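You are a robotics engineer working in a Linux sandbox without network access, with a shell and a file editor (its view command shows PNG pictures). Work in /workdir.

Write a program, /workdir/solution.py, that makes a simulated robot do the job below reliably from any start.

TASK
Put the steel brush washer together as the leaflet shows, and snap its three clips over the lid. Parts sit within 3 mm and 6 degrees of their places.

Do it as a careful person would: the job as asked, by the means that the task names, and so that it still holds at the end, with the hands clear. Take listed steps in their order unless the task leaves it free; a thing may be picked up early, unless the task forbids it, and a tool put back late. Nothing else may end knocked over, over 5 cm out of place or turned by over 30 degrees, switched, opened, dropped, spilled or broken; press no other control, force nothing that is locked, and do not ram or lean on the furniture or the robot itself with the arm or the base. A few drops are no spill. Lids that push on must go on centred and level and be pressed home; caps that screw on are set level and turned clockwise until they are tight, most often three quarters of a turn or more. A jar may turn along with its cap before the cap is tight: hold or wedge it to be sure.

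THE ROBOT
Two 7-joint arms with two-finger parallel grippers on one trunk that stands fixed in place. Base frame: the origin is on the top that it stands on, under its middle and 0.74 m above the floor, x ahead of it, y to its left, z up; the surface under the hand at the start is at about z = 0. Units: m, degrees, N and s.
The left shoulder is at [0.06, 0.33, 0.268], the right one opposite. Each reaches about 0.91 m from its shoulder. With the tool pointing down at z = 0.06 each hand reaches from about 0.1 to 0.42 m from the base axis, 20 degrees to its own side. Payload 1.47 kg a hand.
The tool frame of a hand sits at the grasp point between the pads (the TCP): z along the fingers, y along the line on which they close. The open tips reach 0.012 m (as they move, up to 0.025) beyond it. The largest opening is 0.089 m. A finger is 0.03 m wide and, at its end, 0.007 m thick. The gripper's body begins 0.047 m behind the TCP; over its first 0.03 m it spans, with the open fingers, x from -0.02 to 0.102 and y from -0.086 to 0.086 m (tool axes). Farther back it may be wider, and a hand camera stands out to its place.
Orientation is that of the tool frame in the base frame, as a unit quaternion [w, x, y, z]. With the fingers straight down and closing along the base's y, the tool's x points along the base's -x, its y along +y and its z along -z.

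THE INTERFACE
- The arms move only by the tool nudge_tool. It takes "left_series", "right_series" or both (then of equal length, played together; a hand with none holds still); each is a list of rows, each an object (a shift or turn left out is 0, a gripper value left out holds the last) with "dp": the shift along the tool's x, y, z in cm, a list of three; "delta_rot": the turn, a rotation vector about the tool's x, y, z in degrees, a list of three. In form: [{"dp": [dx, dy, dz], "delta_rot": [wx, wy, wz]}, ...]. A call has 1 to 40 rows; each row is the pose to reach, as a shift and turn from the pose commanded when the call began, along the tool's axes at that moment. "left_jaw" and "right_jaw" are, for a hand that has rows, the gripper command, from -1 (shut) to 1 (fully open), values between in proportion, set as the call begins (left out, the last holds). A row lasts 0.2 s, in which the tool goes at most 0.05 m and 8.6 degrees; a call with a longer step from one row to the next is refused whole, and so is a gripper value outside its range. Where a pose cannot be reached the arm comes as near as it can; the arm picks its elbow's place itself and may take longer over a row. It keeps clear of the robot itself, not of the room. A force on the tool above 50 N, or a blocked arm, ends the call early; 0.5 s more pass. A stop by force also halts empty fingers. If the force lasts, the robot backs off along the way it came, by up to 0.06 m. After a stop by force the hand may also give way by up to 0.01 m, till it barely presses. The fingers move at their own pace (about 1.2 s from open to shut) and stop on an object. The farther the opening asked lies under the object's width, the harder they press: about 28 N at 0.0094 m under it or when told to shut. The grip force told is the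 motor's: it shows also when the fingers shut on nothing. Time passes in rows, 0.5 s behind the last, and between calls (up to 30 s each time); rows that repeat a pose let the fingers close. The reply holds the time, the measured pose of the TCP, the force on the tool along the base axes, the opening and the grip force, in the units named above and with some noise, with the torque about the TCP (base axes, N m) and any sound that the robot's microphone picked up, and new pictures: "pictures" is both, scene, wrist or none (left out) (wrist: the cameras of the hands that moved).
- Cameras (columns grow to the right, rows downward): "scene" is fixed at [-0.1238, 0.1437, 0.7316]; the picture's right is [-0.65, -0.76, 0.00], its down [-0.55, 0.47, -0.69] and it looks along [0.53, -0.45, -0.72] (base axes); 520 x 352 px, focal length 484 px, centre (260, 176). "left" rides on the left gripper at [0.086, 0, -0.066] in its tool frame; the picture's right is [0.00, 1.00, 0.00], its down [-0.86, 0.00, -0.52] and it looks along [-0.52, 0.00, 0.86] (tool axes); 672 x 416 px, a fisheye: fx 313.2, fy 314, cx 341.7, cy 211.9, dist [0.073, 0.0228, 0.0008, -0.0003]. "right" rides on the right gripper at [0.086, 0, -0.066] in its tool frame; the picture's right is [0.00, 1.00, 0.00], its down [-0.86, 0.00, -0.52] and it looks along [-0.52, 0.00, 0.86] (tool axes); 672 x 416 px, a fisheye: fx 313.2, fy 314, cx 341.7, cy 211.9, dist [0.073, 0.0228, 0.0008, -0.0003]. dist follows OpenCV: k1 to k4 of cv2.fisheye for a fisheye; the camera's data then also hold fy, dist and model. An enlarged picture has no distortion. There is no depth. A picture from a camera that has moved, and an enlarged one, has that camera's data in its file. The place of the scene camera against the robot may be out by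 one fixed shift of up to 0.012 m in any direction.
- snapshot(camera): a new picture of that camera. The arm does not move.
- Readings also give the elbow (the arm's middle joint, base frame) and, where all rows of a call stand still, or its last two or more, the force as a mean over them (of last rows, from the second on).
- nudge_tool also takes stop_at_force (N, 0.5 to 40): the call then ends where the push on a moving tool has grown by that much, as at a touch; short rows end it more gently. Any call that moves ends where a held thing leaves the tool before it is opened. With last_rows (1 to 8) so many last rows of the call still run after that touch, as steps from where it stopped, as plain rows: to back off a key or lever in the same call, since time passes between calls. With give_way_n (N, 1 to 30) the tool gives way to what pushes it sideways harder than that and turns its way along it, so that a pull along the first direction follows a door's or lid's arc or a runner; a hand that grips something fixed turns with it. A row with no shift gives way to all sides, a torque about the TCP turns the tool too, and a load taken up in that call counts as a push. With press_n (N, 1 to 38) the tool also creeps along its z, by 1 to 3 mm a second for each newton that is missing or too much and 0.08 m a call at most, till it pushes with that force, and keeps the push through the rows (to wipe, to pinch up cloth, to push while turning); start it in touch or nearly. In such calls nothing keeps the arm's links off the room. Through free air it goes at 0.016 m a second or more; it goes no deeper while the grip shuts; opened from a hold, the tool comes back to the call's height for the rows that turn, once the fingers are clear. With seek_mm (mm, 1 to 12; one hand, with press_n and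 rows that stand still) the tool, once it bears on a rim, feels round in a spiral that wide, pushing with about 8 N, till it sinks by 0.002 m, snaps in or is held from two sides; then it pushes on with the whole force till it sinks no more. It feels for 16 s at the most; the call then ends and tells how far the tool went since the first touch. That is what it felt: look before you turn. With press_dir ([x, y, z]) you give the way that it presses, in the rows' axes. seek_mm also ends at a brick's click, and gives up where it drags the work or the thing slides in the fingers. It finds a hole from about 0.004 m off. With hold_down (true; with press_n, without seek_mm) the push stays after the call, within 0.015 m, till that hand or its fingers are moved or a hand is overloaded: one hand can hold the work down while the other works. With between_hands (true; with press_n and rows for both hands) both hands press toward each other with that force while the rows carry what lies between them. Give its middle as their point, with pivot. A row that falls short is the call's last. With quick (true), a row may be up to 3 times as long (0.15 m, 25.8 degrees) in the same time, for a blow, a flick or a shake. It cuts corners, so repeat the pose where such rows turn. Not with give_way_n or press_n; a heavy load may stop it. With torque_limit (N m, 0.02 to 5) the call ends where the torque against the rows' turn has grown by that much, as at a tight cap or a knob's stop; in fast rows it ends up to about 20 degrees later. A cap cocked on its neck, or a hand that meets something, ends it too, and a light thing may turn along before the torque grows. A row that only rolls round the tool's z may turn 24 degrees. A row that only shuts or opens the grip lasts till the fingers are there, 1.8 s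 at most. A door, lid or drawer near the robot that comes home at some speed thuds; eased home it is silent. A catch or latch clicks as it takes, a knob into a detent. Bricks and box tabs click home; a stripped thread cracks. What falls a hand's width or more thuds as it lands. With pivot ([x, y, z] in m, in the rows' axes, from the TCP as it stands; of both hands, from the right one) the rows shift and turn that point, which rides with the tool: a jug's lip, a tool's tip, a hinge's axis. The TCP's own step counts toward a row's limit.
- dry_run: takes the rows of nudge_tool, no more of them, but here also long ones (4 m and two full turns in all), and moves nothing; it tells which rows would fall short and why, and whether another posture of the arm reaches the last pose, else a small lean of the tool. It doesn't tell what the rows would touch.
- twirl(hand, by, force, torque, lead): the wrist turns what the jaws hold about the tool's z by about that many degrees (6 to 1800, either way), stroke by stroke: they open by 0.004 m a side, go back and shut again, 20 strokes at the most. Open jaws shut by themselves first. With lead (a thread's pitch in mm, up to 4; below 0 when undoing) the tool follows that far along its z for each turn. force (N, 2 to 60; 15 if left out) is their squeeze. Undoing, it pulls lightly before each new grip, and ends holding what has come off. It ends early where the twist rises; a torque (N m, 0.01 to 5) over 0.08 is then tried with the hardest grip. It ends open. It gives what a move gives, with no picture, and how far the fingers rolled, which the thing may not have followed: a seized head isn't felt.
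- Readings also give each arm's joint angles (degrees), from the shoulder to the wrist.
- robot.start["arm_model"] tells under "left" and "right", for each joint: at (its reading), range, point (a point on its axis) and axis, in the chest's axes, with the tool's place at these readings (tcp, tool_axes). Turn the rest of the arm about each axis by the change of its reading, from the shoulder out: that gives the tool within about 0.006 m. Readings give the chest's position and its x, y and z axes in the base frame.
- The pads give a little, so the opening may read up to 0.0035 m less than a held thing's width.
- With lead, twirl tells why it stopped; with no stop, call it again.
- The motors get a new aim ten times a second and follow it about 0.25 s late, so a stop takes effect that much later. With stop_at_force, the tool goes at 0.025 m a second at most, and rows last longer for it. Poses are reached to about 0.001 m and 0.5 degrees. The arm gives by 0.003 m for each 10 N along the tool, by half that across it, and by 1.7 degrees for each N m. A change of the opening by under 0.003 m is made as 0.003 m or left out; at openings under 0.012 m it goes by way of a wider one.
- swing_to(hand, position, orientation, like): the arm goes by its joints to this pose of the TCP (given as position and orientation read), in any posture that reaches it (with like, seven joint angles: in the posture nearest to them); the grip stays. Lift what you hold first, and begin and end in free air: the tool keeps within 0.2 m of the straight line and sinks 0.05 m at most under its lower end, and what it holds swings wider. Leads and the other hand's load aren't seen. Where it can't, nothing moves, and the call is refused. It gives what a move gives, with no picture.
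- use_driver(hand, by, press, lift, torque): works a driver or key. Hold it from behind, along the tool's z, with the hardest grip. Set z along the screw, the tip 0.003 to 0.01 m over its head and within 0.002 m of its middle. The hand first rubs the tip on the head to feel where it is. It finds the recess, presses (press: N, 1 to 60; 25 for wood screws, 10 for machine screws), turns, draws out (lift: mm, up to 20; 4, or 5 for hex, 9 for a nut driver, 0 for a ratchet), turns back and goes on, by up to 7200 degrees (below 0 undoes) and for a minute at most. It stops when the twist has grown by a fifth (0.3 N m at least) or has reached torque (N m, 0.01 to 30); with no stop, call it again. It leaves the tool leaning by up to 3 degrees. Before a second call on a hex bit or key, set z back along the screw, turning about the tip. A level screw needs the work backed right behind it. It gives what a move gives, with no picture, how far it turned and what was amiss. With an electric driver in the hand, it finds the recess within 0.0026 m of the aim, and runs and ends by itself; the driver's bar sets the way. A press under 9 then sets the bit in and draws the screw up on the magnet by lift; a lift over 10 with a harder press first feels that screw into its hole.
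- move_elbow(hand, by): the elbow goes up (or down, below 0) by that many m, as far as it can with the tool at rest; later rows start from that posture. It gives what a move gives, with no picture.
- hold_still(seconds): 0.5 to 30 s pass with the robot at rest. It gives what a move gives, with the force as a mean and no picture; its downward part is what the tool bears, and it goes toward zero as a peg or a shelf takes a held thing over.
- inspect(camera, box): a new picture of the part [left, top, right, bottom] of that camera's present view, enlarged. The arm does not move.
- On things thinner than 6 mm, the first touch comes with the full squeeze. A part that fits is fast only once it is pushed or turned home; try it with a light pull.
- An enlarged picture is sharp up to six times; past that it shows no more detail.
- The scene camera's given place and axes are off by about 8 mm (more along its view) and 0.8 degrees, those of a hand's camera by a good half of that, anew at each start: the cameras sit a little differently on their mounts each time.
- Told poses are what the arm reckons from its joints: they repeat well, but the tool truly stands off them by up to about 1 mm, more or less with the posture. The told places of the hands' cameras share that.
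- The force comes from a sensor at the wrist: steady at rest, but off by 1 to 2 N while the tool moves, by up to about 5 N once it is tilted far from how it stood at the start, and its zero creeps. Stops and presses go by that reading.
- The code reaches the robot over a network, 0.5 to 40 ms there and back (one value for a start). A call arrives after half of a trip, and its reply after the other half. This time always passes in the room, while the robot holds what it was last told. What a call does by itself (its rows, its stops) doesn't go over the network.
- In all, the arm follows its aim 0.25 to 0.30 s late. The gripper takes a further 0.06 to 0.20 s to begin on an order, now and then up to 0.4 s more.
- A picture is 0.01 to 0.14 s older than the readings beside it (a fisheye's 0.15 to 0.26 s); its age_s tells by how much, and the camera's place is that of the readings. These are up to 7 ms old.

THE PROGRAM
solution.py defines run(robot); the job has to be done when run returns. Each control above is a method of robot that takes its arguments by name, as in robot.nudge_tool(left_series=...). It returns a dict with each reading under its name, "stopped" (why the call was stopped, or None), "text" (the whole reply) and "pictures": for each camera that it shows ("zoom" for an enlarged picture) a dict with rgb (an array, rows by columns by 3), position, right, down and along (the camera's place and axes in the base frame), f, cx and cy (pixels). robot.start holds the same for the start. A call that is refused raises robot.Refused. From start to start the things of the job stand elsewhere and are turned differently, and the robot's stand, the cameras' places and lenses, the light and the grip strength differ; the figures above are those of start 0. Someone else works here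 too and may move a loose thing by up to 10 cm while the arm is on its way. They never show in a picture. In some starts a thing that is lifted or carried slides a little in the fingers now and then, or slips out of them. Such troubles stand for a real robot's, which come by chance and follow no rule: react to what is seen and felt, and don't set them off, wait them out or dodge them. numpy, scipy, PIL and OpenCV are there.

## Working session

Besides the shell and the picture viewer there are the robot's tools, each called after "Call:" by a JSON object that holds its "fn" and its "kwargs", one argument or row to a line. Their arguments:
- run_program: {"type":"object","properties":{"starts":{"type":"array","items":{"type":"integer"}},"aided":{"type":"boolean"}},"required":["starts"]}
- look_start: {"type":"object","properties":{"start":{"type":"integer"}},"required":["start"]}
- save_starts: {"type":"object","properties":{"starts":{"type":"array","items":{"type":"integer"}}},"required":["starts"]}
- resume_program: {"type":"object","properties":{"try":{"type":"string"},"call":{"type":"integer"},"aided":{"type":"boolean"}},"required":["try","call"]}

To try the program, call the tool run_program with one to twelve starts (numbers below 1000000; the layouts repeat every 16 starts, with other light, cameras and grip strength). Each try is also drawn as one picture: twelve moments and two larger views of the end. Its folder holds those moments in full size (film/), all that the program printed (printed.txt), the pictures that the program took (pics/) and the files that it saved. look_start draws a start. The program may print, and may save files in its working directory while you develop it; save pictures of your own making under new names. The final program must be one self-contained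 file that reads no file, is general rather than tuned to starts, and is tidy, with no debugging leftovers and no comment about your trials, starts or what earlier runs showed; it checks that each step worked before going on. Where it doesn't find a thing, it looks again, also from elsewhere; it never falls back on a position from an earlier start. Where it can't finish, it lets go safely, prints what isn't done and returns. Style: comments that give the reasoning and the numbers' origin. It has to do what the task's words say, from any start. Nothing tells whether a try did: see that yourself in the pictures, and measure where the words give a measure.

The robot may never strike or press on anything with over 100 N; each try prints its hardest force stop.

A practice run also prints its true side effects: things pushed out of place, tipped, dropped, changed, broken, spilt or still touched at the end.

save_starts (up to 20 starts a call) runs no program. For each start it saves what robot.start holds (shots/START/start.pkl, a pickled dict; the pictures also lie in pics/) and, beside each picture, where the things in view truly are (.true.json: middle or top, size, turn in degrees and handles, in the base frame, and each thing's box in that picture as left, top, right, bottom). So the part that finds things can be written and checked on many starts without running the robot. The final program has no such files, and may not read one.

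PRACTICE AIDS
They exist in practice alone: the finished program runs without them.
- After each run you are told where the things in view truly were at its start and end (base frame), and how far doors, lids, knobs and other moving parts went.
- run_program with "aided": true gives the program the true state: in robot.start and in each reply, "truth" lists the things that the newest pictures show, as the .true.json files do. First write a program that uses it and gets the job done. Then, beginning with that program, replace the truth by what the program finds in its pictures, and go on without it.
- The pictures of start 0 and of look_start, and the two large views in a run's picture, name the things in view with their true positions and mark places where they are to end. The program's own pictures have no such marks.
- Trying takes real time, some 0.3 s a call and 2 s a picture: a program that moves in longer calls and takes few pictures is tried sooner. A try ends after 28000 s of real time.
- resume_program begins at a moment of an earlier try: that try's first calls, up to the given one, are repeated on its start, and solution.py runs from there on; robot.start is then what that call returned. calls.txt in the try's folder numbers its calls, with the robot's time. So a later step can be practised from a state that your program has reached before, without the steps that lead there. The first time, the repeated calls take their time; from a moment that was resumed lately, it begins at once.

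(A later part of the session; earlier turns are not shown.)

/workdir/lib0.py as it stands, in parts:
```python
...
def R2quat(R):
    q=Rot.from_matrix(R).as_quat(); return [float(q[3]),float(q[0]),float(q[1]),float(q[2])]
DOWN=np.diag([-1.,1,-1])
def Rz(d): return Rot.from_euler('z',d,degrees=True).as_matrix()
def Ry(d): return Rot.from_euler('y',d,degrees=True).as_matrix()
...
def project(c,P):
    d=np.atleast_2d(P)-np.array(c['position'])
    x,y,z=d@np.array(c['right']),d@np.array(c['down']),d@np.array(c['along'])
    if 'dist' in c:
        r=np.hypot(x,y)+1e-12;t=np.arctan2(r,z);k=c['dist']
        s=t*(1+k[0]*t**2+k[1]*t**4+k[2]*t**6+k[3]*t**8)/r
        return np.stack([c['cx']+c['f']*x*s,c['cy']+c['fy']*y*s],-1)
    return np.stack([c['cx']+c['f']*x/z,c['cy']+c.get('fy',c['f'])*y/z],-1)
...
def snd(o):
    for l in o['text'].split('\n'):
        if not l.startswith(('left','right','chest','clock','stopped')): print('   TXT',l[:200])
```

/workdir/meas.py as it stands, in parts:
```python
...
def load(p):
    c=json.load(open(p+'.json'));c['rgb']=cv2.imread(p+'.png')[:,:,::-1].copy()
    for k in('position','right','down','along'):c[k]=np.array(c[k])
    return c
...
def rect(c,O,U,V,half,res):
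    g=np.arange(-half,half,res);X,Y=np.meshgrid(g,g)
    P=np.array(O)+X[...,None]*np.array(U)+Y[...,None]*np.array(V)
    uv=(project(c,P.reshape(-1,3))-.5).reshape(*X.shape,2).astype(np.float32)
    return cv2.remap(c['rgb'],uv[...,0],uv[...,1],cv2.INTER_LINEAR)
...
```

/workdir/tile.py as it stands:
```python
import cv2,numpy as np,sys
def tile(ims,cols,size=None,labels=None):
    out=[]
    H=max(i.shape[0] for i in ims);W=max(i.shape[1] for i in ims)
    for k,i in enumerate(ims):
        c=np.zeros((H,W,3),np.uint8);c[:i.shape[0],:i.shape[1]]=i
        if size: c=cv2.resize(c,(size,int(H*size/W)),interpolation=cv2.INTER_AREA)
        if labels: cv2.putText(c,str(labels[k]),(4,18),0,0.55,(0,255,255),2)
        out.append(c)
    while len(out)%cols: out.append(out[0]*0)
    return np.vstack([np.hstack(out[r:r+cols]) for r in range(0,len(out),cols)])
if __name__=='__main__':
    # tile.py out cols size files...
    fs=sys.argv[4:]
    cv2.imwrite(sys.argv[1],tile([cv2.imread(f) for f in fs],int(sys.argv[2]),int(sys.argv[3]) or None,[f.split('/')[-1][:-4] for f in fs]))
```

Call:
{"fn": "run_program", "kwargs": {
  "starts": [2],
  "aided": true
}}

```text
start 2: the program ran to its end; ended at 71 s after 40 calls; force stops 0; side effects: none; picture: runs/006_start2/film.png
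truly, at the start (base frame, m): steel brush washer middle [0.295, -0.057, 0.033], turned 134.0 degrees; sieve basket middle [0.409, -0.327, 0.025], turned 80.0 degrees; blue scrubber middle [0.301, -0.386, 0.023], turned -131.0 degrees; orange sealing ring middle [0.182, -0.202, 0.018], turned -79.0 degrees; brush washer lid middle [0.395, -0.183, 0.015], turned -161.0 degrees; first toggle clip middle [0.332, -0.021, 0.033], turned to 115.0 degrees (shut 0.0, open 115.0); third toggle clip middle [0.305, -0.112, 0.033], turned to 115.0 degrees (shut 0.0, open 115.0); second toggle clip middle [0.24, -0.043, 0.033], turned to 115.0 degrees (shut 0.0, open 115.0); draining tray middle [0.229, -0.233, 0.007], turned -79.0 degrees; brush washer leaflet middle [0.626, -0.266, 0.133], turned -89.0 degrees; violet watercolour pan middle [0.307, 0.127, 0.012], turned -96.0 degrees; three well mixing dish middle [0.377, 0.197, 0.014], turned -90.0 degrees; black watercolour pan middle [0.307, 0.176, 0.012], turned -87.0 degrees; scarlet watercolour pan middle [0.243, 0.127, 0.012], turned -85.0 degrees; large pan tray middle [0.315, 0.197, 0.005], turned -90.0 degrees; sky watercolour pan middle [0.243, 0.173, 0.012], turned -96.0 degrees
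truly, at the end (base frame, m): steel brush washer middle [0.294, -0.057, 0.033], turned 134.0 degrees; sieve basket middle [0.291, -0.06, 0.031], turned 81.0 degrees; blue scrubber middle [0.292, -0.06, 0.033], turned -129.0 degrees; orange sealing ring middle [0.181, -0.201, 0.018], turned -80.0 degrees; brush washer lid middle [0.395, -0.183, 0.015], turned -161.0 degrees; first toggle clip middle [0.331, -0.02, 0.033], turned to 115.0 degrees (shut 0.0, open 115.0); third toggle clip middle [0.305, -0.112, 0.033], turned to 115.0 degrees (shut 0.0, open 115.0); second toggle clip middle [0.238, -0.044, 0.033], turned to 115.0 degrees (shut 0.0, open 115.0); violet watercolour pan middle [0.307, 0.127, 0.012], turned -96.0 degrees; scarlet watercolour pan middle [0.243, 0.127, 0.012], turned -85.0 degrees; draining tray middle [0.229, -0.233, 0.007], turned -79.0 degrees; black watercolour pan middle [0.307, 0.176, 0.012], turned -87.0 degrees; large pan tray middle [0.315, 0.197, 0.005], turned -90.0 degrees; three well mixing dish middle [0.377, 0.197, 0.014], turned -90.0 degrees; maroon watercolour pan middle [0.307, 0.221, 0.012], turned -92.0 degrees; brush washer leaflet middle [0.626, -0.266, 0.133], turned -89.0 degrees
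truly, parts that move: first toggle clip turns from 0 (shut) to 115 (open) degrees: 115 at the start, 115 to 115 on the way, 115 at the end; third toggle clip turns from 0 (shut) to 115 (open) degrees: 115 at the start, 115 to 115 on the way, 115 at the end; second toggle clip turns from 0 (shut) to 115 (open) degrees: 115 at the start, 115 to 115 on the way, 115 at the end
0.295, -0.057, 0.033] 134.0 0 [0.0, 0.066] 
    sieve basket [0.292, -0.059, 0.031] 80.0 0 [0.006, 0.056] 
    blue scrubber [0.293, -0.059, 0.033] -131.0 0 [0.01, 0.055] 
rel 36.7 [0.2928, -0.0594, 0.0728] F [-0.1, 0.1, -0.1] w 0.0184 0.0 [-33, -40, 85, 147, 54, 52, 144]
    blue scrubber [0.293, -0.06, 0.033] -130.0 0 [0.01, 0.055] 
up 37.5 [0.2923, -0.0596, 0.0826] F [-0.1, -0.1, -0.1] w 0.0184 0.1 [-32, -40, 82, 147, 53, 53, 144]
    sieve basket [0.292, -0.059, 0.031] 80.0 0 [0.006, 0.056] 
    blue scrubber [0.293, -0.06, 0.033] -130.0 0 [0.01, 0.055] 
up 40.8 [0.2917, -0.0587, 0.1404] F [-0.1, 0.2, -0.2] w 0.0073 0.0 [-25, -44, 69, 144, 47, 63, 147]
    sieve basket [0.292, -0.059, 0.031] 80.0 0 [0.006, 0.056] 
    blue scrubber [0.293, -0.06, 0.033] -130.0 0 [0.01, 0.055] 
 47.0 [0.2996, 0.0004, 0.2003] F [0.0, 0.1, -0.2] w 0.0119 0.1 [17, -12, 34, 132, 8, 57, -42]
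 49.0 [0.1891, -0.1897, 0.1431] F [0.1, -0.2, -0.3] w 0.0119 0.1 [37, 23, 43, 108, -18, 55, 0]
 53.6 [0.1888, -0.1898, 0.0453] F [0.1, 1.7, 4.5] w 0.0119 0.1 [41, 33, 38, 111, -29, 44, 5]
open 56.4 [0.1888, -0.1898, 0.0457] F [-0.3, -0.4, 0.8] w 0.02 0.2 [40, 33, 38, 111, -29, 44, 5]
    orange sealing ring [0.181, -0.201, 0.018] -80.0 0 [0.014, 0.021] 
open 58.6 [0.1889, -0.1898, 0.0457] F [0.0, 0.0, -0.3] w 0.0259 0.1 [40, 33, 38, 111, -29, 44, 5]
    orange sealing ring [0.181, -0.201, 0.018] -80.0 0 [0.014, 0.021] 
open 60.9 [0.1889, -0.1898, 0.0457] F [-0.3, -0.1, -0.3] w 0.0321 0.0 [40, 33, 38, 111, -29, 44, 5]
    orange sealing ring [0.181, -0.201, 0.018] -80.0 0 [0.014, 0.021] 
lift 62.0 [0.1886, -0.1897, 0.1133] F [0.0, -0.2, -0.3] w 0.0321 0.1 [37, 26, 42, 110, -22, 52, 1]
    orange sealing ring [0.181, -0.201, 0.018] -80.0 0 [0.014, 0.021] 
over 65.4 [0.2983, -0.0477, 0.098] F [-0.1, 0.1, -0.4] w 0.0321 0.0 [14, 9, 43, 132, -9, 41, -24]
    orange sealing ring [0.181, -0.201, 0.018] -80.0 0 [0.014, 0.021] 
STOP stopped in row 1 (left hand): the force on the tool changed by as much as was asked; the commanded pose now li
in 66.8 [0.2981, -0.0477, 0.0902] F [-0.9, -0.6, 1.7] w 0.0321 0.0 [14, 10, 43, 132, -11, 40, -23]
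    orange sealing ring [0.181, -0.201, 0.018] -80.0 0 [0.014, 0.021] 
up 71.0 [0.2929, -0.0576, 0.1293] F [0.1, 0.0, -0.3] w 0.0119 0.1 [14, 6, 45, 129, -6, 46, -26]
    sieve basket [0.291, -0.06, 0.031] 81.0 0 [0.006, 0.056] 
    blue scrubber [0.292, -0.06, 0.033] -129.0 0 [0.01, 0.055] 
    orange sealing ring [0.181, -0.201, 0.018] -80.0 0 [0.014, 0.021]
```

```bash
cd /workdir; d=$(ls -d runs/* | tail -1); head -22 $d/printed.txt; python3 tile.py pics/a.png 4 480 $d/pics/*zoom.png; tail -3 $d/calls.txt
```

```text
STOP stopped in row 3 (right hand): the force on the tool changed by as much as was asked; the commanded pose now l
in 15.8 [0.2924, -0.058, 0.0651] F [0.1, 0.2, -0.7] w 0.03 0.0 [-35, -41, 87, 147, 56, 51, 143]
    steel brush washer [0.295, -0.057, 0.033] 134.0 0 [0.0, 0.066] 
    sieve basket [0.292, -0.059, 0.033] 80.0 0 [0.008, 0.058] 
up 19.4 [0.2925, -0.0594, 0.1404] F [0.1, -0.2, 0.0] w 0.0081 0.1 [-25, -44, 70, 144, 47, 64, 147]
    sieve basket [0.292, -0.059, 0.031] 80.0 0 [0.006, 0.056] 
STOP stopped in row 3 (right hand): the force on the tool changed by as much as was asked; the commanded pose now l
in 34.1 [0.2928, -0.0594, 0.0729] F [-0.1, 0.1, 0.4] w 0.0127 26.0 [-33, -40, 85, 147, 54, 52, 144]
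    steel brush washer [0.295, -0.057, 0.033] 134.0 0 [0.0, 0.066] 
    sieve basket [0.292, -0.059, 0.031] 80.0 0 [0.006, 0.056] 
    blue scrubber [0.293, -0.059, 0.033] -131.0 0 [0.01, 0.055] 
rel 36.7 [0.2928, -0.0594, 0.0728] F [-0.1, 0.1, -0.1] w 0.0184 0.0 [-33, -40, 85, 147, 54, 52, 144]
    blue scrubber [0.293, -0.06, 0.033] -130.0 0 [0.01, 0.055] 
up 37.5 [0.2923, -0.0596, 0.0826] F [-0.1, -0.1, -0.1] w 0.0184 0.1 [-32, -40, 82, 147, 53, 53, 144]
    sieve basket [0.292, -0.059, 0.031] 80.0 0 [0.006, 0.056] 
    blue scrubber [0.293, -0.06, 0.033] -130.0 0 [0.01, 0.055] 
up 40.8 [0.2917, -0.0587, 0.1404] F [-0.1, 0.2, -0.2] w 0.0073 0.0 [-25, -44, 69, 144, 47, 63, 147]
    sieve basket [0.292, -0.059, 0.031] 80.0 0 [0.006, 0.056] 
    blue scrubber [0.293, -0.06, 0.033] -130.0 0 [0.01, 0.055] 
 47.0 [0.2996, 0.0004, 0.2003] F [0.0, 0.1, -0.2] w 0.0119 0.1 [17, -12, 34, 132, 8, 57, -42]
 49.0 [0.1891, -0.1897, 0.1431] F [0.1, -0.2, -0.3] w 0.0119 0.1 [37, 23, 43, 108, -18, 55, 0]
 53.6 [0.1888, -0.1898, 0.0453] F [0.1, 1.7, 4.5] w 0.0119 0.1 [41, 33, 38, 111, -29, 44, 5]
38 69.2 s nudge_tool
39 71.0 s nudge_tool
40 71.0 s inspect
```

View /workdir/pics/a.png

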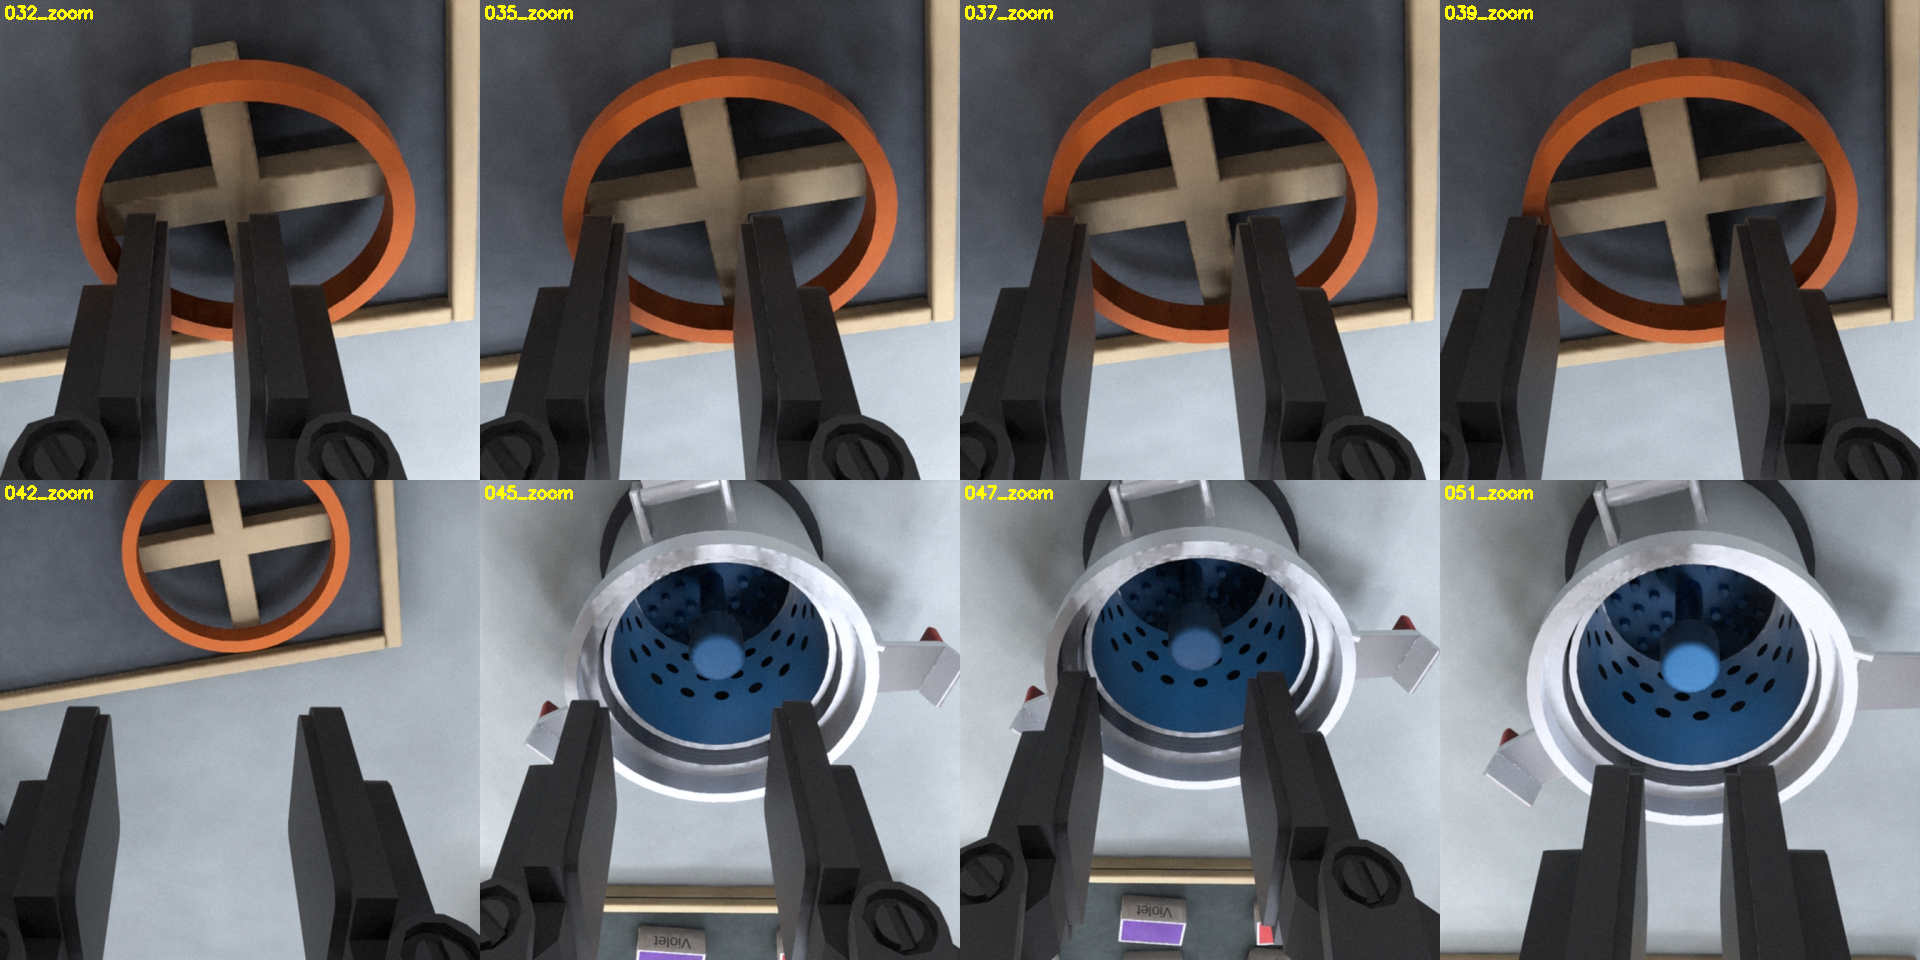

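```bash
cd /workdir; sed -n 20,26p runs/006_start2/printed.txt | cut -c1-300; cat > k0.py <<'E'
import pickle,numpy as np
from scipy.spatial.transform import Rotation as Rot
np.set_printoptions(precision=4,suppress=True)
for s in (0,7):
  d=pickle.load(open(f'shots/{s}/start.pkl','rb'))
  for side in('left','right'):
    m=d['arm_model'][side];R=np.eye(3);t=np.zeros(3)
    print(s,side)
    for p,a,q in zip(m['point'],m['axis'],m['at']):
        p=np.array(p);a=np.array(a)/np.linalg.norm(a)
        if s==0:print('  ',R@p+t,R@a)
        r=Rot.from_rotvec(-a*np.radians(q)).as_matrix();t=R@(p-r@p)+t;R=R@r
    print('  tcp',R@m['tcp']+t,(R@np.array(m['tool_axes']).T).T.ravel())
E
python3 k0.py
```

```text
 47.0 [0.2996, 0.0004, 0.2003] F [0.0, 0.1, -0.2] w 0.0119 0.1 [17, -12, 34, 132, 8, 57, -42]
 49.0 [0.1891, -0.1897, 0.1431] F [0.1, -0.2, -0.3] w 0.0119 0.1 [37, 23, 43, 108, -18, 55, 0]
 53.6 [0.1888, -0.1898, 0.0453] F [0.1, 1.7, 4.5] w 0.0119 0.1 [41, 33, 38, 111, -29, 44, 5]
open 56.4 [0.1888, -0.1898, 0.0457] F [-0.3, -0.4, 0.8] w 0.02 0.2 [40, 33, 38, 111, -29, 44, 5]
    orange sealing ring [0.181, -0.201, 0.018] -80.0 0 [0.014, 0.021] 
open 58.6 [0.1889, -0.1898, 0.0457] F [0.0, 0.0, -0.3] w 0.0259 0.1 [40, 33, 38, 111, -29, 44, 5]
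    orange sealing ring [0.181, -0.201, 0.018] -80.0 0 [0.014, 0.021] 
0 left
   [0.06 0.33 0.  ] [ 0.  0. -1.]
   [0.06 0.33 0.  ] [-0.  1.  0.]
   [0.06  0.33  0.293] [ 0. -0. -1.]
   [0.1125 0.3301 0.293 ] [-0.0001  1.     -0.    ]
   [0.0349 0.33   0.6355] [ 0.0001 -0.     -1.    ]
   [0.0349 0.33   0.6355] [-0.0002  1.      0.    ]
   [-0.041   0.33    0.7325] [ 0.0001  0.     -1.    ]
  tcp [-0.041   0.33    0.8823] [-1.     -0.0002 -0.0001  0.0002 -1.     -0.     -0.0001 -0.      1.    ]
0 right
   [ 0.06 -0.33  0.  ] [0. 0. 1.]
   [ 0.06 -0.33  0.  ] [-0.  1.  0.]
   [ 0.06  -0.33   0.293] [ 0.     -0.0001  1.    ]
   [ 0.1125 -0.33    0.2931] [-0.0001  1.      0.    ]
   [ 0.0352 -0.3301  0.6356] [ 0.0001 -0.      1.    ]
   [ 0.0352 -0.3301  0.6356] [-0.0002  1.      0.    ]
   [-0.0408 -0.3301  0.7326] [-0. -0.  1.]
  tcp [-0.0407 -0.33    0.8824] [-1.     -0.0002 -0.      0.0002 -1.     -0.     -0.     -0.      1.    ]
7 left
  tcp [-0.041   0.3299  0.8823] [-1.      0.0001 -0.0001 -0.0001 -1.      0.      0.      0.      1.    ]
7 right
  tcp [-0.0408 -0.3301  0.8823] [-1.     -0.0001  0.0001  0.0001 -1.      0.0001  0.0001  0.0001  1.    ]
```

```bash
cd /workdir; cat > kin.py <<'E'
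import numpy as np
from scipy.spatial.transform import Rotation as Rot
SH={'left':np.array([.06,.33,.268]),'right':np.array([.06,-.33,.268])}
SIGN={'left':np.array([-1,1,-1,1,-1,1,-1.]),'right':np.ones(7)}
PT=np.array([[0,0,0],[0,0,0],[0,0,.293],[.0525,0,.293],[-.025,0,.6355],[-.025,0,.6355],[-.101,0,.7325]])
TCP0=np.array([-.101,0,.8823]);T0=np.diag([-1.,-1,1])
LO=np.array([-175,-116,-175,-3,-175,-95,-175.]);HI=np.array([175,118,175,181,175,178,175.])
def rot(ax,a):
    a=np.asarray(a,float);c,s=np.cos(a),np.sin(a);R=np.zeros(a.shape+(3,3));i,j={'z':(0,1),'y':(2,0),'x':(1,2)}[ax]
    R[...,i,i]=c;R[...,j,j]=c;R[...,i,j]=-s;R[...,j,i]=s;R[...,3-i-j,3-i-j]=1;return R
def frames(side,q):
    q=np.radians(np.atleast_2d(q)*SIGN[side]);R=np.tile(np.eye(3),(len(q),1,1));t=np.tile(SH[side],(len(q),1));out=[(R,t)]
    for k,ax in enumerate('zyzyzyz'):
        r=rot(ax,q[:,k]);t=t+(R@(PT[k]-r@PT[k])[...,None])[...,0];R=R@r;out.append((R,t))
    return out
def fk(side,q):
    R,t=frames(side,q)[7];return t+R@TCP0,R@T0
def unit(v):return v/np.linalg.norm(v,axis=-1,keepdims=True)
def triad(a,b):
    a=unit(a);n=unit(np.cross(a,b));return np.stack([a,n,np.cross(a,n)],-1)
def ik(side,p,R,step=3):
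    q7=np.radians(np.arange(-180,180,step));M6=R@T0.T@rot('z',-q7)
    v=p-M6@(TCP0-PT[5])-SH[side];d=np.linalg.norm(v,axis=1);a6=M6[:,:,1]
    u=PT[3];f=PT[4]-PT[3];nu,nf=np.linalg.norm(u),np.linalg.norm(f)
    with np.errstate(invalid='ignore'):
        q4=np.arctan2(u[0],u[2])-np.arctan2(f[0],f[2])+np.arccos((d*d-nu*nu-nf*nf)/(2*nu*nf))
        R4=rot('y',q4);w=u+R4@f;g=R4[:,:,2]
        vp=v-a6*(v*a6).sum(1)[:,None];al=np.arccos((g*w).sum(1)/np.linalg.norm(vp,axis=1));vp=unit(vp)
        out=[]
        for s in(1,-1):
            a5=np.cos(al)[:,None]*vp+s*np.sin(al)[:,None]*np.cross(a6,vp)
            M3=triad(v,a5)@triad(w,g).transpose(0,2,1);Wr=(M3@R4).transpose(0,2,1)@M6
            q5=np.arctan2(-Wr[:,0,1],Wr[:,1,1]);q6=np.arctan2(-Wr[:,2,0],Wr[:,2,2])
            for e in(1,-1):
                out.append(np.stack([np.arctan2(e*M3[:,1,2],e*M3[:,0,2]),e*np.arccos(M3[:,2,2]),np.arctan2(e*M3[:,2,1],-e*M3[:,2,0]),q4,q5,q6,q7],1))
        q=np.degrees(np.concatenate(out))*SIGN[side]
        return q[((q>=LO)&(q<=HI)).all(1)]
E
python3 - <<'E'
import sys;sys.path.insert(0,'/workdir')
from kin import *
import pickle
np.set_printoptions(precision=3,suppress=True)
d=pickle.load(open('/workdir/shots/0/start.pkl','rb'))
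for s in('left','right'):
    q=d[s+'_joint angles'];p,R=fk(s,q);print(p,d[s+'_position'])
    Q=ik(s,p[0],R[0]);print(len(Q),Q[abs(Q-q).sum(1).argmin()],q,abs(fk(s,Q)[0]-p).max(),abs(fk(s,Q)[1]-R).max())
E
cat > e6.py <<'E'
def run(robot):
    data=[]
    def swing(side,q):
        p,R=fk(side,q)
        try:o=robot.swing_to(hand=side,position=p[0].tolist(),orientation=R2quat(R[0]),like=[float(a) for a in q])
        except robot.Refused as e: print('REF',q,e);return
        print(side,np.round(q),o[side+'_joint angles'],o['clock'],o['stopped'],p[0].round(4),o[side+'_position']);snd(o)
        return o
    def pose(side,p,R,like):
        Q=ik(side,np.array(p),R);return swing(side,Q[abs(Q-like).sum(1).argmin()])
    def pics(*cams):
        for c in cams:
            o=robot.snapshot(camera=c);data.append((c,o['left_joint angles'],o['right_joint angles'],o['pictures'][c]))
    pose('left',[0.25,0.2,0.42],Rz(-90)@Ry(-55)@DOWN,[0,0,0,120,0,60,0])
    for q in([0,0,0,130,0,50,0],[90,-10,0,150,0,40,90],[-30,-30,0,150,0,60,-30],[60,-50,-60,140,-50,70,150]):
        swing('right',q);pics('left','scene')
    pose('right',[0.25,-0.25,0.42],Rz(90)@Ry(-55)@DOWN,[0,0,0,120,0,60,0])
    for q in([0,-10,0,130,0,60,0],[90,-10,0,150,0,40,90]):
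        swing('left',q);pics('right')
    pickle.dump(data,open('arm.pkl','wb'))
E
cat > mk.sh <<'E'
#!/bin/bash
cat lib0.py kin.py "$1" > solution.py
E
./mk.sh e6.py
```

```text
[[ 0.455 -0.083  0.306]] [0.4554, -0.0829, 0.306]
81 [  39.836   19.29     8.181   79.493   -2.764   81.429 -132.   ] [42.1, 19.2, 5.3, 79.5, -1.8, 81.4, -132.6] 3.3306690738754696e-16 9.50953725487036e-16
[[ 0.268 -0.378  0.341]] [0.2679, -0.3772, 0.3403]
267 [-61.179 -61.056  23.767 137.237  21.119 100.813 135.   ] [-60.2, -60.7, 23.4, 137.3, 20.7, 100.5, 135.7] 4.440892098500626e-16 7.911694303169847e-16
```

Call:
{"fn": "run_program", "kwargs": {
  "starts": [7]
}}

```text
start 7: the program crashed; ended at 8 s after 3 calls; force stops 0; side effects: none; picture: runs/007_start7/film.png
truly, at the start (base frame, m): steel brush washer middle [0.315, -0.171, 0.033], turned -25.0 degrees; sieve basket middle [0.445, -0.363, 0.025], turned 172.0 degrees; blue scrubber middle [0.139, -0.512, 0.023], turned 82.0 degrees; orange sealing ring middle [0.319, -0.47, 0.018], turned -102.0 degrees; brush washer lid middle [0.278, -0.311, 0.015], turned 177.0 degrees; second toggle clip middle [0.371, -0.162, 0.033], turned to 115.0 degrees (shut 0.0, open 115.0); three well mixing dish middle [0.377, -0.003, 0.014], turned -90.0 degrees; third toggle clip middle [0.284, -0.123, 0.033], turned to 115.0 degrees (shut 0.0, open 115.0); violet watercolour pan middle [0.307, -0.073, 0.012], turned -96.0 degrees; black watercolour pan middle [0.307, -0.025, 0.012], turned -87.0 degrees; large pan tray middle [0.315, -0.003, 0.005], turned -90.0 degrees; maroon watercolour pan middle [0.307, 0.021, 0.012], turned -92.0 degrees; first toggle clip middle [0.294, -0.218, 0.033], turned to 115.0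 degrees (shut 0.0, open 115.0); forest watercolour pan middle [0.307, 0.065, 0.012], turned -97.0 degrees; scarlet watercolour pan middle [0.243, -0.074, 0.012], turned -85.0 degrees; sky watercolour pan middle [0.243, -0.028, 0.012], turned -96.0 degrees
truly, at the end (base frame, m): steel brush washer middle [0.315, -0.171, 0.033], turned -25.0 degrees; sieve basket middle [0.445, -0.363, 0.025], turned 172.0 degrees; blue scrubber middle [0.139, -0.512, 0.023], turned 82.0 degrees; orange sealing ring middle [0.319, -0.47, 0.018], turned -102.0 degrees; brush washer lid middle [0.278, -0.311, 0.015], turned 177.0 degrees; brush washer leaflet middle [0.607, -0.466, 0.133], turned -89.0 degrees; second toggle clip middle [0.371, -0.162, 0.033], turned to 115.0 degrees (shut 0.0, open 115.0); first toggle clip middle [0.294, -0.218, 0.033], turned to 115.0 degrees (shut 0.0, open 115.0); draining tray middle [0.349, -0.518, 0.007], turned -102.0 degrees; third toggle clip middle [0.284, -0.123, 0.033], turned to 115.0 degrees (shut 0.0, open 115.0); violet watercolour pan middle [0.307, -0.073, 0.012], turned -96.0 degrees; three well mixing dish middle [0.377, -0.003, 0.014], turned -90.0 degrees; black watercolour pan middle [0.307, -0.025, 0.012], turned -87.0 degrees; scarlet watercolour pan middle [0.243, -0.074, 0.012], turned -85.0 degrees; large pan tray middle [0.315, -0.003, 0.005], turned -90.0 degrees; sky watercolour pan middle [0.243, -0.028, 0.012], turned -96.0 degrees
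truly, parts that move: second toggle clip turns from 0 (shut) to 115 (open) degrees: 115 at the start, 115 to 115 on the way, 115 at the end; third toggle clip turns from 0 (shut) to 115 (open) degrees: 115 at the start, 115 to 115 on the way, 115 at the end; first toggle clip turns from 0 (shut) to 115 (open) degrees: 115 at the start, 115 to 115 on the way, 115 at the end
left [ -2. -57. -12. 143.  45.  99.  87.] [-3.2, -56.6, -11.4, 143.2, 45.4, 99.8, 86.5] 5.1 None [0.25 0.2  0.42] [0.25, 0.2001, 0.4198]
right [  0   0   0 130   0  50   0] [-6.0, 0.0, 5.9, 130.1, 0.1, 49.9, -0.2] 8.0 None [ 0.5007 -0.33    0.1534] [0.5006, -0.3299, 0.1529]
Traceback (most recent call last):
  File "solution.py", line 128, in run
    swing('right',q);pics('left','scene')
                     ~~~~^^^^^^^^^^^^^^^^
  File "solution.py", line 125, in pics
    o=robot.snapshot(camera=c);data.append((c,o['left_joint angles'],o['right_joint angles'],o['pictures'][c]))
                                              ~^^^^^^^^^^^^^^^^^^^^^
KeyError: 'left_joint angles'
```

```bash
cd /workdir
python3 - <<'E'
s=open('/workdir/e6.py').read()
s=s.replace("        return o\n    def pose","        st[0]=o;return o\n    def pose").replace("data=[]","data=[];st=[None]").replace("o['left_joint angles'],o['right_joint angles']","st[0]['left_joint angles'],st[0]['right_joint angles']")
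open('/workdir/e6.py','w').write(s)
E
./mk.sh e6.py
```

```text
(no output)
```

Call:
{"fn": "run_program", "kwargs": {
  "starts": [7],
  "aided": true
}}

```text
start 7: the program ran to its end; ended at 26 s after 18 calls; force stops 0; side effects: none; picture: runs/008_start7/film.png
truly, at the start (base frame, m): steel brush washer middle [0.315, -0.171, 0.033], turned -25.0 degrees; sieve basket middle [0.445, -0.363, 0.025], turned 172.0 degrees; blue scrubber middle [0.139, -0.512, 0.023], turned 82.0 degrees; orange sealing ring middle [0.319, -0.47, 0.018], turned -102.0 degrees; brush washer lid middle [0.278, -0.311, 0.015], turned 177.0 degrees; second toggle clip middle [0.371, -0.162, 0.033], turned to 115.0 degrees (shut 0.0, open 115.0); three well mixing dish middle [0.377, -0.003, 0.014], turned -90.0 degrees; third toggle clip middle [0.284, -0.123, 0.033], turned to 115.0 degrees (shut 0.0, open 115.0); violet watercolour pan middle [0.307, -0.073, 0.012], turned -96.0 degrees; black watercolour pan middle [0.307, -0.025, 0.012], turned -87.0 degrees; large pan tray middle [0.315, -0.003, 0.005], turned -90.0 degrees; maroon watercolour pan middle [0.307, 0.021, 0.012], turned -92.0 degrees; first toggle clip middle [0.294, -0.218, 0.033], turned to 115.0 degrees (shut 0.0, open 115.0); forest watercolour pan middle [0.307, 0.065, 0.012], turned -97.0 degrees; scarlet watercolour pan middle [0.243, -0.074, 0.012], turned -85.0 degrees; sky watercolour pan middle [0.243, -0.028, 0.012], turned -96.0 degrees
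truly, at the end (base frame, m): steel brush washer middle [0.315, -0.171, 0.033], turned -25.0 degrees; sieve basket middle [0.445, -0.363, 0.025], turned 172.0 degrees; blue scrubber middle [0.139, -0.512, 0.023], turned 82.0 degrees; orange sealing ring middle [0.319, -0.47, 0.018], turned -102.0 degrees; brush washer lid middle [0.278, -0.311, 0.015], turned 177.0 degrees; sky watercolour pan middle [0.243, -0.028, 0.012], turned -96.0 degrees; cobalt watercolour pan middle [0.243, 0.02, 0.012], turned -93.0 degrees; scarlet watercolour pan middle [0.243, -0.074, 0.012], turned -85.0 degrees; white watercolour pan middle [0.243, 0.066, 0.012], turned -86.0 degrees; third toggle clip middle [0.284, -0.123, 0.033], turned to 115.0 degrees (shut 0.0, open 115.0); black watercolour pan middle [0.307, -0.025, 0.012], turned -87.0 degrees; maroon watercolour pan middle [0.307, 0.021, 0.012], turned -92.0 degrees; violet watercolour pan middle [0.307, -0.073, 0.012], turned -96.0 degrees; large pan tray middle [0.315, -0.003, 0.005], turned -90.0 degrees; forest watercolour pan middle [0.307, 0.065, 0.012], turned -97.0 degrees; first toggle clip middle [0.294, -0.218, 0.033], turned to 115.0 degrees (shut 0.0, open 115.0)
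truly, parts that move: second toggle clip turns from 0 (shut) to 115 (open) degrees: 115 at the start, 115 to 115 on the way, 115 at the end; third toggle clip turns from 0 (shut) to 115 (open) degrees: 115 at the start, 115 to 115 on the way, 115 at the end; first toggle clip turns from 0 (shut) to 115 (open) degrees: 115 at the start, 115 to 115 on the way, 115 at the end
left [ -2. -57. -12. 143.  45.  99.  87.] [-3.4, -56.7, -11.3, 143.4, 45.6, 100.0, 86.4] 5.0 None [0.25 0.2  0.42] [0.2495, 0.2, 0.4198]
right [  0   0   0 130   0  50   0] [-5.6, 0.0, 5.7, 130.0, 0.0, 50.0, 0.0] 8.0 None [ 0.5007 -0.33    0.1534] [0.5006, -0.3294, 0.153]
right [ 90 -10   0 150   0  40  90] [87.1, -9.9, 3.0, 149.9, 0.6, 40.1, 89.5] 10.7 None [0.06   0.0263 0.1063] [0.0599, 0.0265, 0.1061]
right [-30 -30   0 150   0  60 -30] [-29.2, -30.0, -0.8, 149.9, -0.4, 60.1, -29.7] 13.8 None [ 0.3288 -0.4852  0.1971] [0.3286, -0.4852, 0.1973]
right [ 60 -50 -60 140 -50  70 150] [58.3, -47.8, -59.2, 140.2, -48.2, 68.3, 148.7] 18.1 None [ 0.4331 -0.4144  0.2103] [0.4334, -0.4143, 0.2103]
right [ -1. -54. -20. 140.  38. 103.  84.] [-2.2, -53.7, -19.7, 139.7, 38.7, 103.6, 83.3] 20.6 None [ 0.25 -0.25  0.42] [0.2501, -0.2499, 0.4203]
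left [  0 -10   0 130   0  60   0] [0.5, -10.1, -0.5, 130.1, 0.1, 59.9, -0.1] 23.0 None [0.4722 0.33   0.2147] [0.472, 0.3295, 0.2145]
left [ 90 -10   0 150   0  40  90] [86.3, -10.2, 3.9, 150.3, 0.8, 39.7, 89.6] 25.7 None [ 0.06   -0.0263  0.1063] [0.0595, -0.0258, 0.1059]
```

```bash
cd /workdir; cat > ov.py <<'E'
from meas import *
from kin import *
from tile import tile
import sys
D=pickle.load(open('runs/008_start7/arm.pkl','rb'))
# link, end a, end b, radius (zero-pose coordinates from the shoulder)
CAPS=[(0,(0,0,-.22),(0,0,-.12),.055),
(1,(0,0,-.1),(0,.03,-.02),.058),(1,(0,.04,0),(0,.06,0),.056),
(2,(0,-.02,0),(0,.06,.08),.056),(2,(0,.06,.08),(0,0,.19),.052),
(3,(0,0,.22),(.05,.04,.29),.052),
(4,(.0525,-.03,.293),(.0525,.05,.293),.05),(4,(.05,.05,.33),(-.025,0,.45),.048),
(5,(-.025,0,.47),(-.025,.03,.6355),.044),
(6,(-.025,-.02,.6355),(-.101,0,.66),.044),(6,(-.101,0,.66),(-.101,0,.72),.044)]
if len(sys.argv)>1: exec(open(sys.argv[1]).read())
ims=[]
for c,ql,qr,cam in D:
    S=1.0 if c!='scene' else 672/520
    im=cv2.resize(cam['rgb'],None,fx=S,fy=S)
    side='left' if c=='right' else 'right';F=frames(side,ql if side=='left' else qr)
    for k,a,b,r in CAPS:
        R,t=F[k];m=np.zeros(im.shape[:2],np.uint8);pts=[]
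        for s in np.linspace(0,1,5):
            P=t[0]+R[0]@(np.array(a)*(1-s)+np.array(b)*s)
            if (P-cam['position'])@cam['along']<.08: continue
            pts.append(project(cam,P+r*unit(np.random.randn(400,3)))*S)
        if pts: cv2.polylines(im,[cv2.convexHull(np.concatenate(pts).astype(np.int32))],True,[(255,0,0),(0,160,0),(0,0,255),(255,0,255),(0,200,200),(255,128,0),(128,0,255),(0,0,0)][k],1)
    ims.append(im)
cv2.imwrite('pics/a.png',tile([ims[i] for i in (0,2,4,6,8,9,1,5,7)],3)[:,:,::-1])
E
python3 ov.py
```

```text
(no output)
```

View /workdir/pics/a.png

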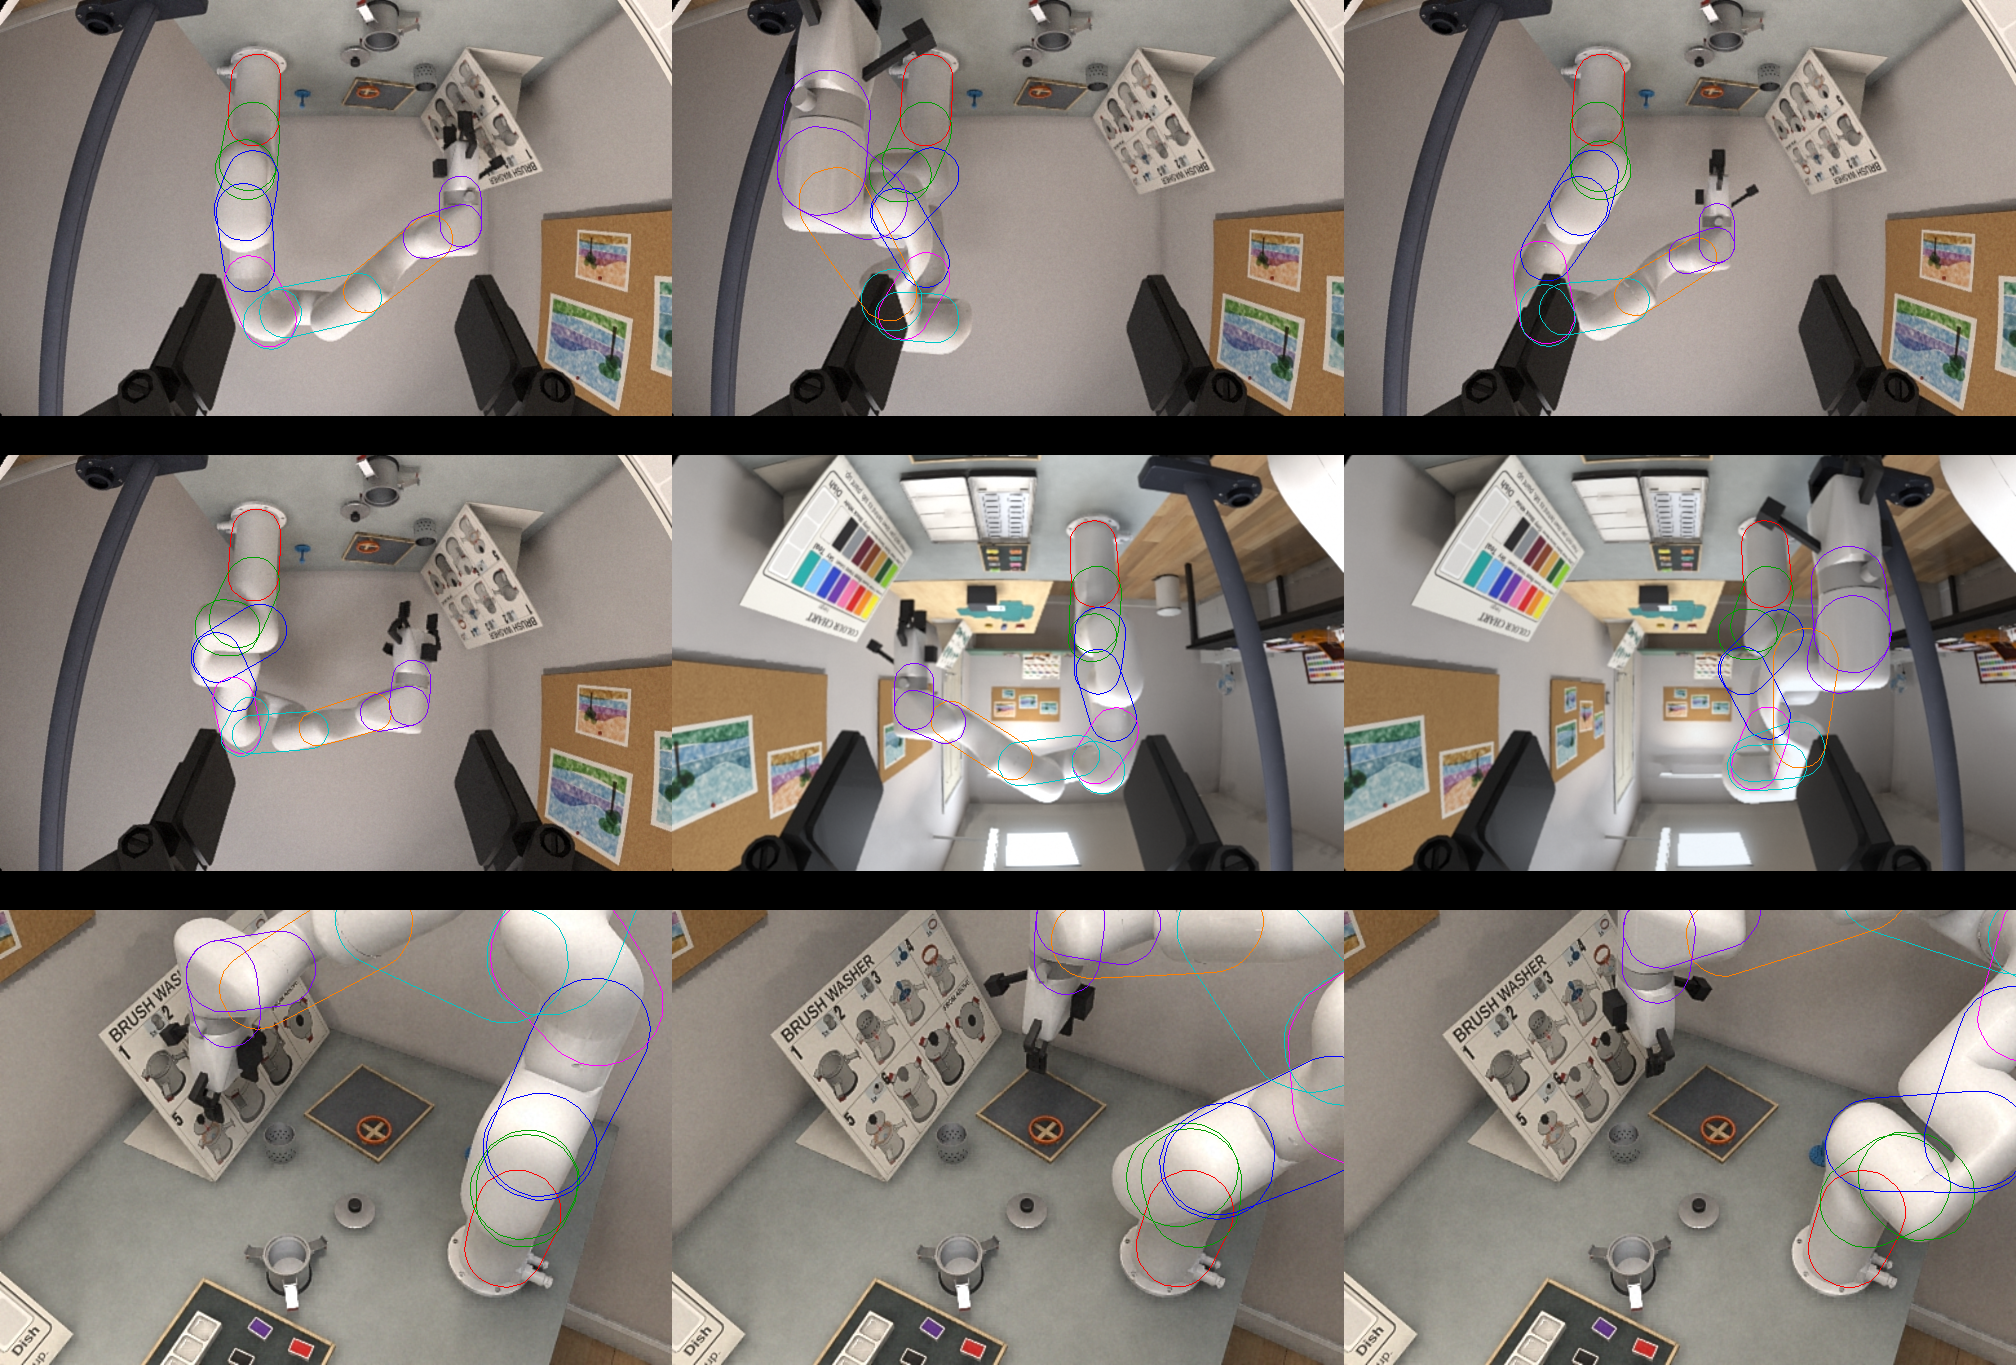

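```bash
cd /workdir; cat > m4.py <<'E'
from meas import *
from kin import *
from tile import tile
D=pickle.load(open('runs/008_start7/arm.pkl','rb'))
def gr(im,h,res,O):
    o=im.copy()
    for v in np.arange(-12,13)*.05:
        p=int(round((v+h)/res));cv2.line(o,(p,0),(p,9999),(255,0,0),1);cv2.line(o,(0,p),(9999,p),(255,0,0),1)
    im=cv2.addWeighted(im,.75,o,.25,0)
    for v in np.arange(-12,13)*.05:
        p=int(round((v+h)/res));cv2.putText(im,'%d'%round((v+O[0])*100),(p+2,12),0,.4,(200,0,0));cv2.putText(im,'%d'%round((O[2]-v)*100),(2,p-2),0,.4,(200,0,0))
    return im
ims=[]
for i,O,h in((0,[.3,-.33,.35],.35),(2,[.05,-.3,.35],.35),(4,[.35,-.485,.3],.15),(2,[.05,.026,.25],.15)):
    ims.append(gr(rect(D[i][3],O,[1,0,0],[0,0,-1],h,h/380),h,h/380,O))
    print(D[i][2],[ (t[0]+R[0]@PT[k]).round(3) for k,(R,t) in enumerate(frames('right',D[i][2])[1:]) if k in(3,4,6)],D[i][3]['position'])
cv2.imwrite('pics/a.png',tile(ims,2)[:,:,::-1])
E
python3 m4.py
```

```text
[-5.6, 0.0, 5.7, 130.0, 0.0, 50.0, 0.0] [array([ 0.112, -0.33 ,  0.561]), array([ 0.425, -0.329,  0.4  ]), array([ 0.501, -0.329,  0.303])] [0.2504 0.3045 0.3877]
[87.1, -9.9, 3.0, 149.9, 0.6, 40.1, 89.5] [array([ 0.057, -0.329,  0.566]), array([ 0.059, -0.049,  0.353]), array([0.06 , 0.027, 0.256])] [0.2504 0.3043 0.3877]
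[-29.2, -30.0, -0.8, 149.9, -0.4, 60.1, -29.7] [array([-0.029, -0.281,  0.548]), array([ 0.263, -0.448,  0.444]), array([ 0.329, -0.486,  0.347])] [0.2504 0.3043 0.3877]
[87.1, -9.9, 3.0, 149.9, 0.6, 40.1, 89.5] [array([ 0.057, -0.329,  0.566]), array([ 0.059, -0.049,  0.353]), array([0.06 , 0.027, 0.256])] [0.2504 0.3043 0.3877]
```

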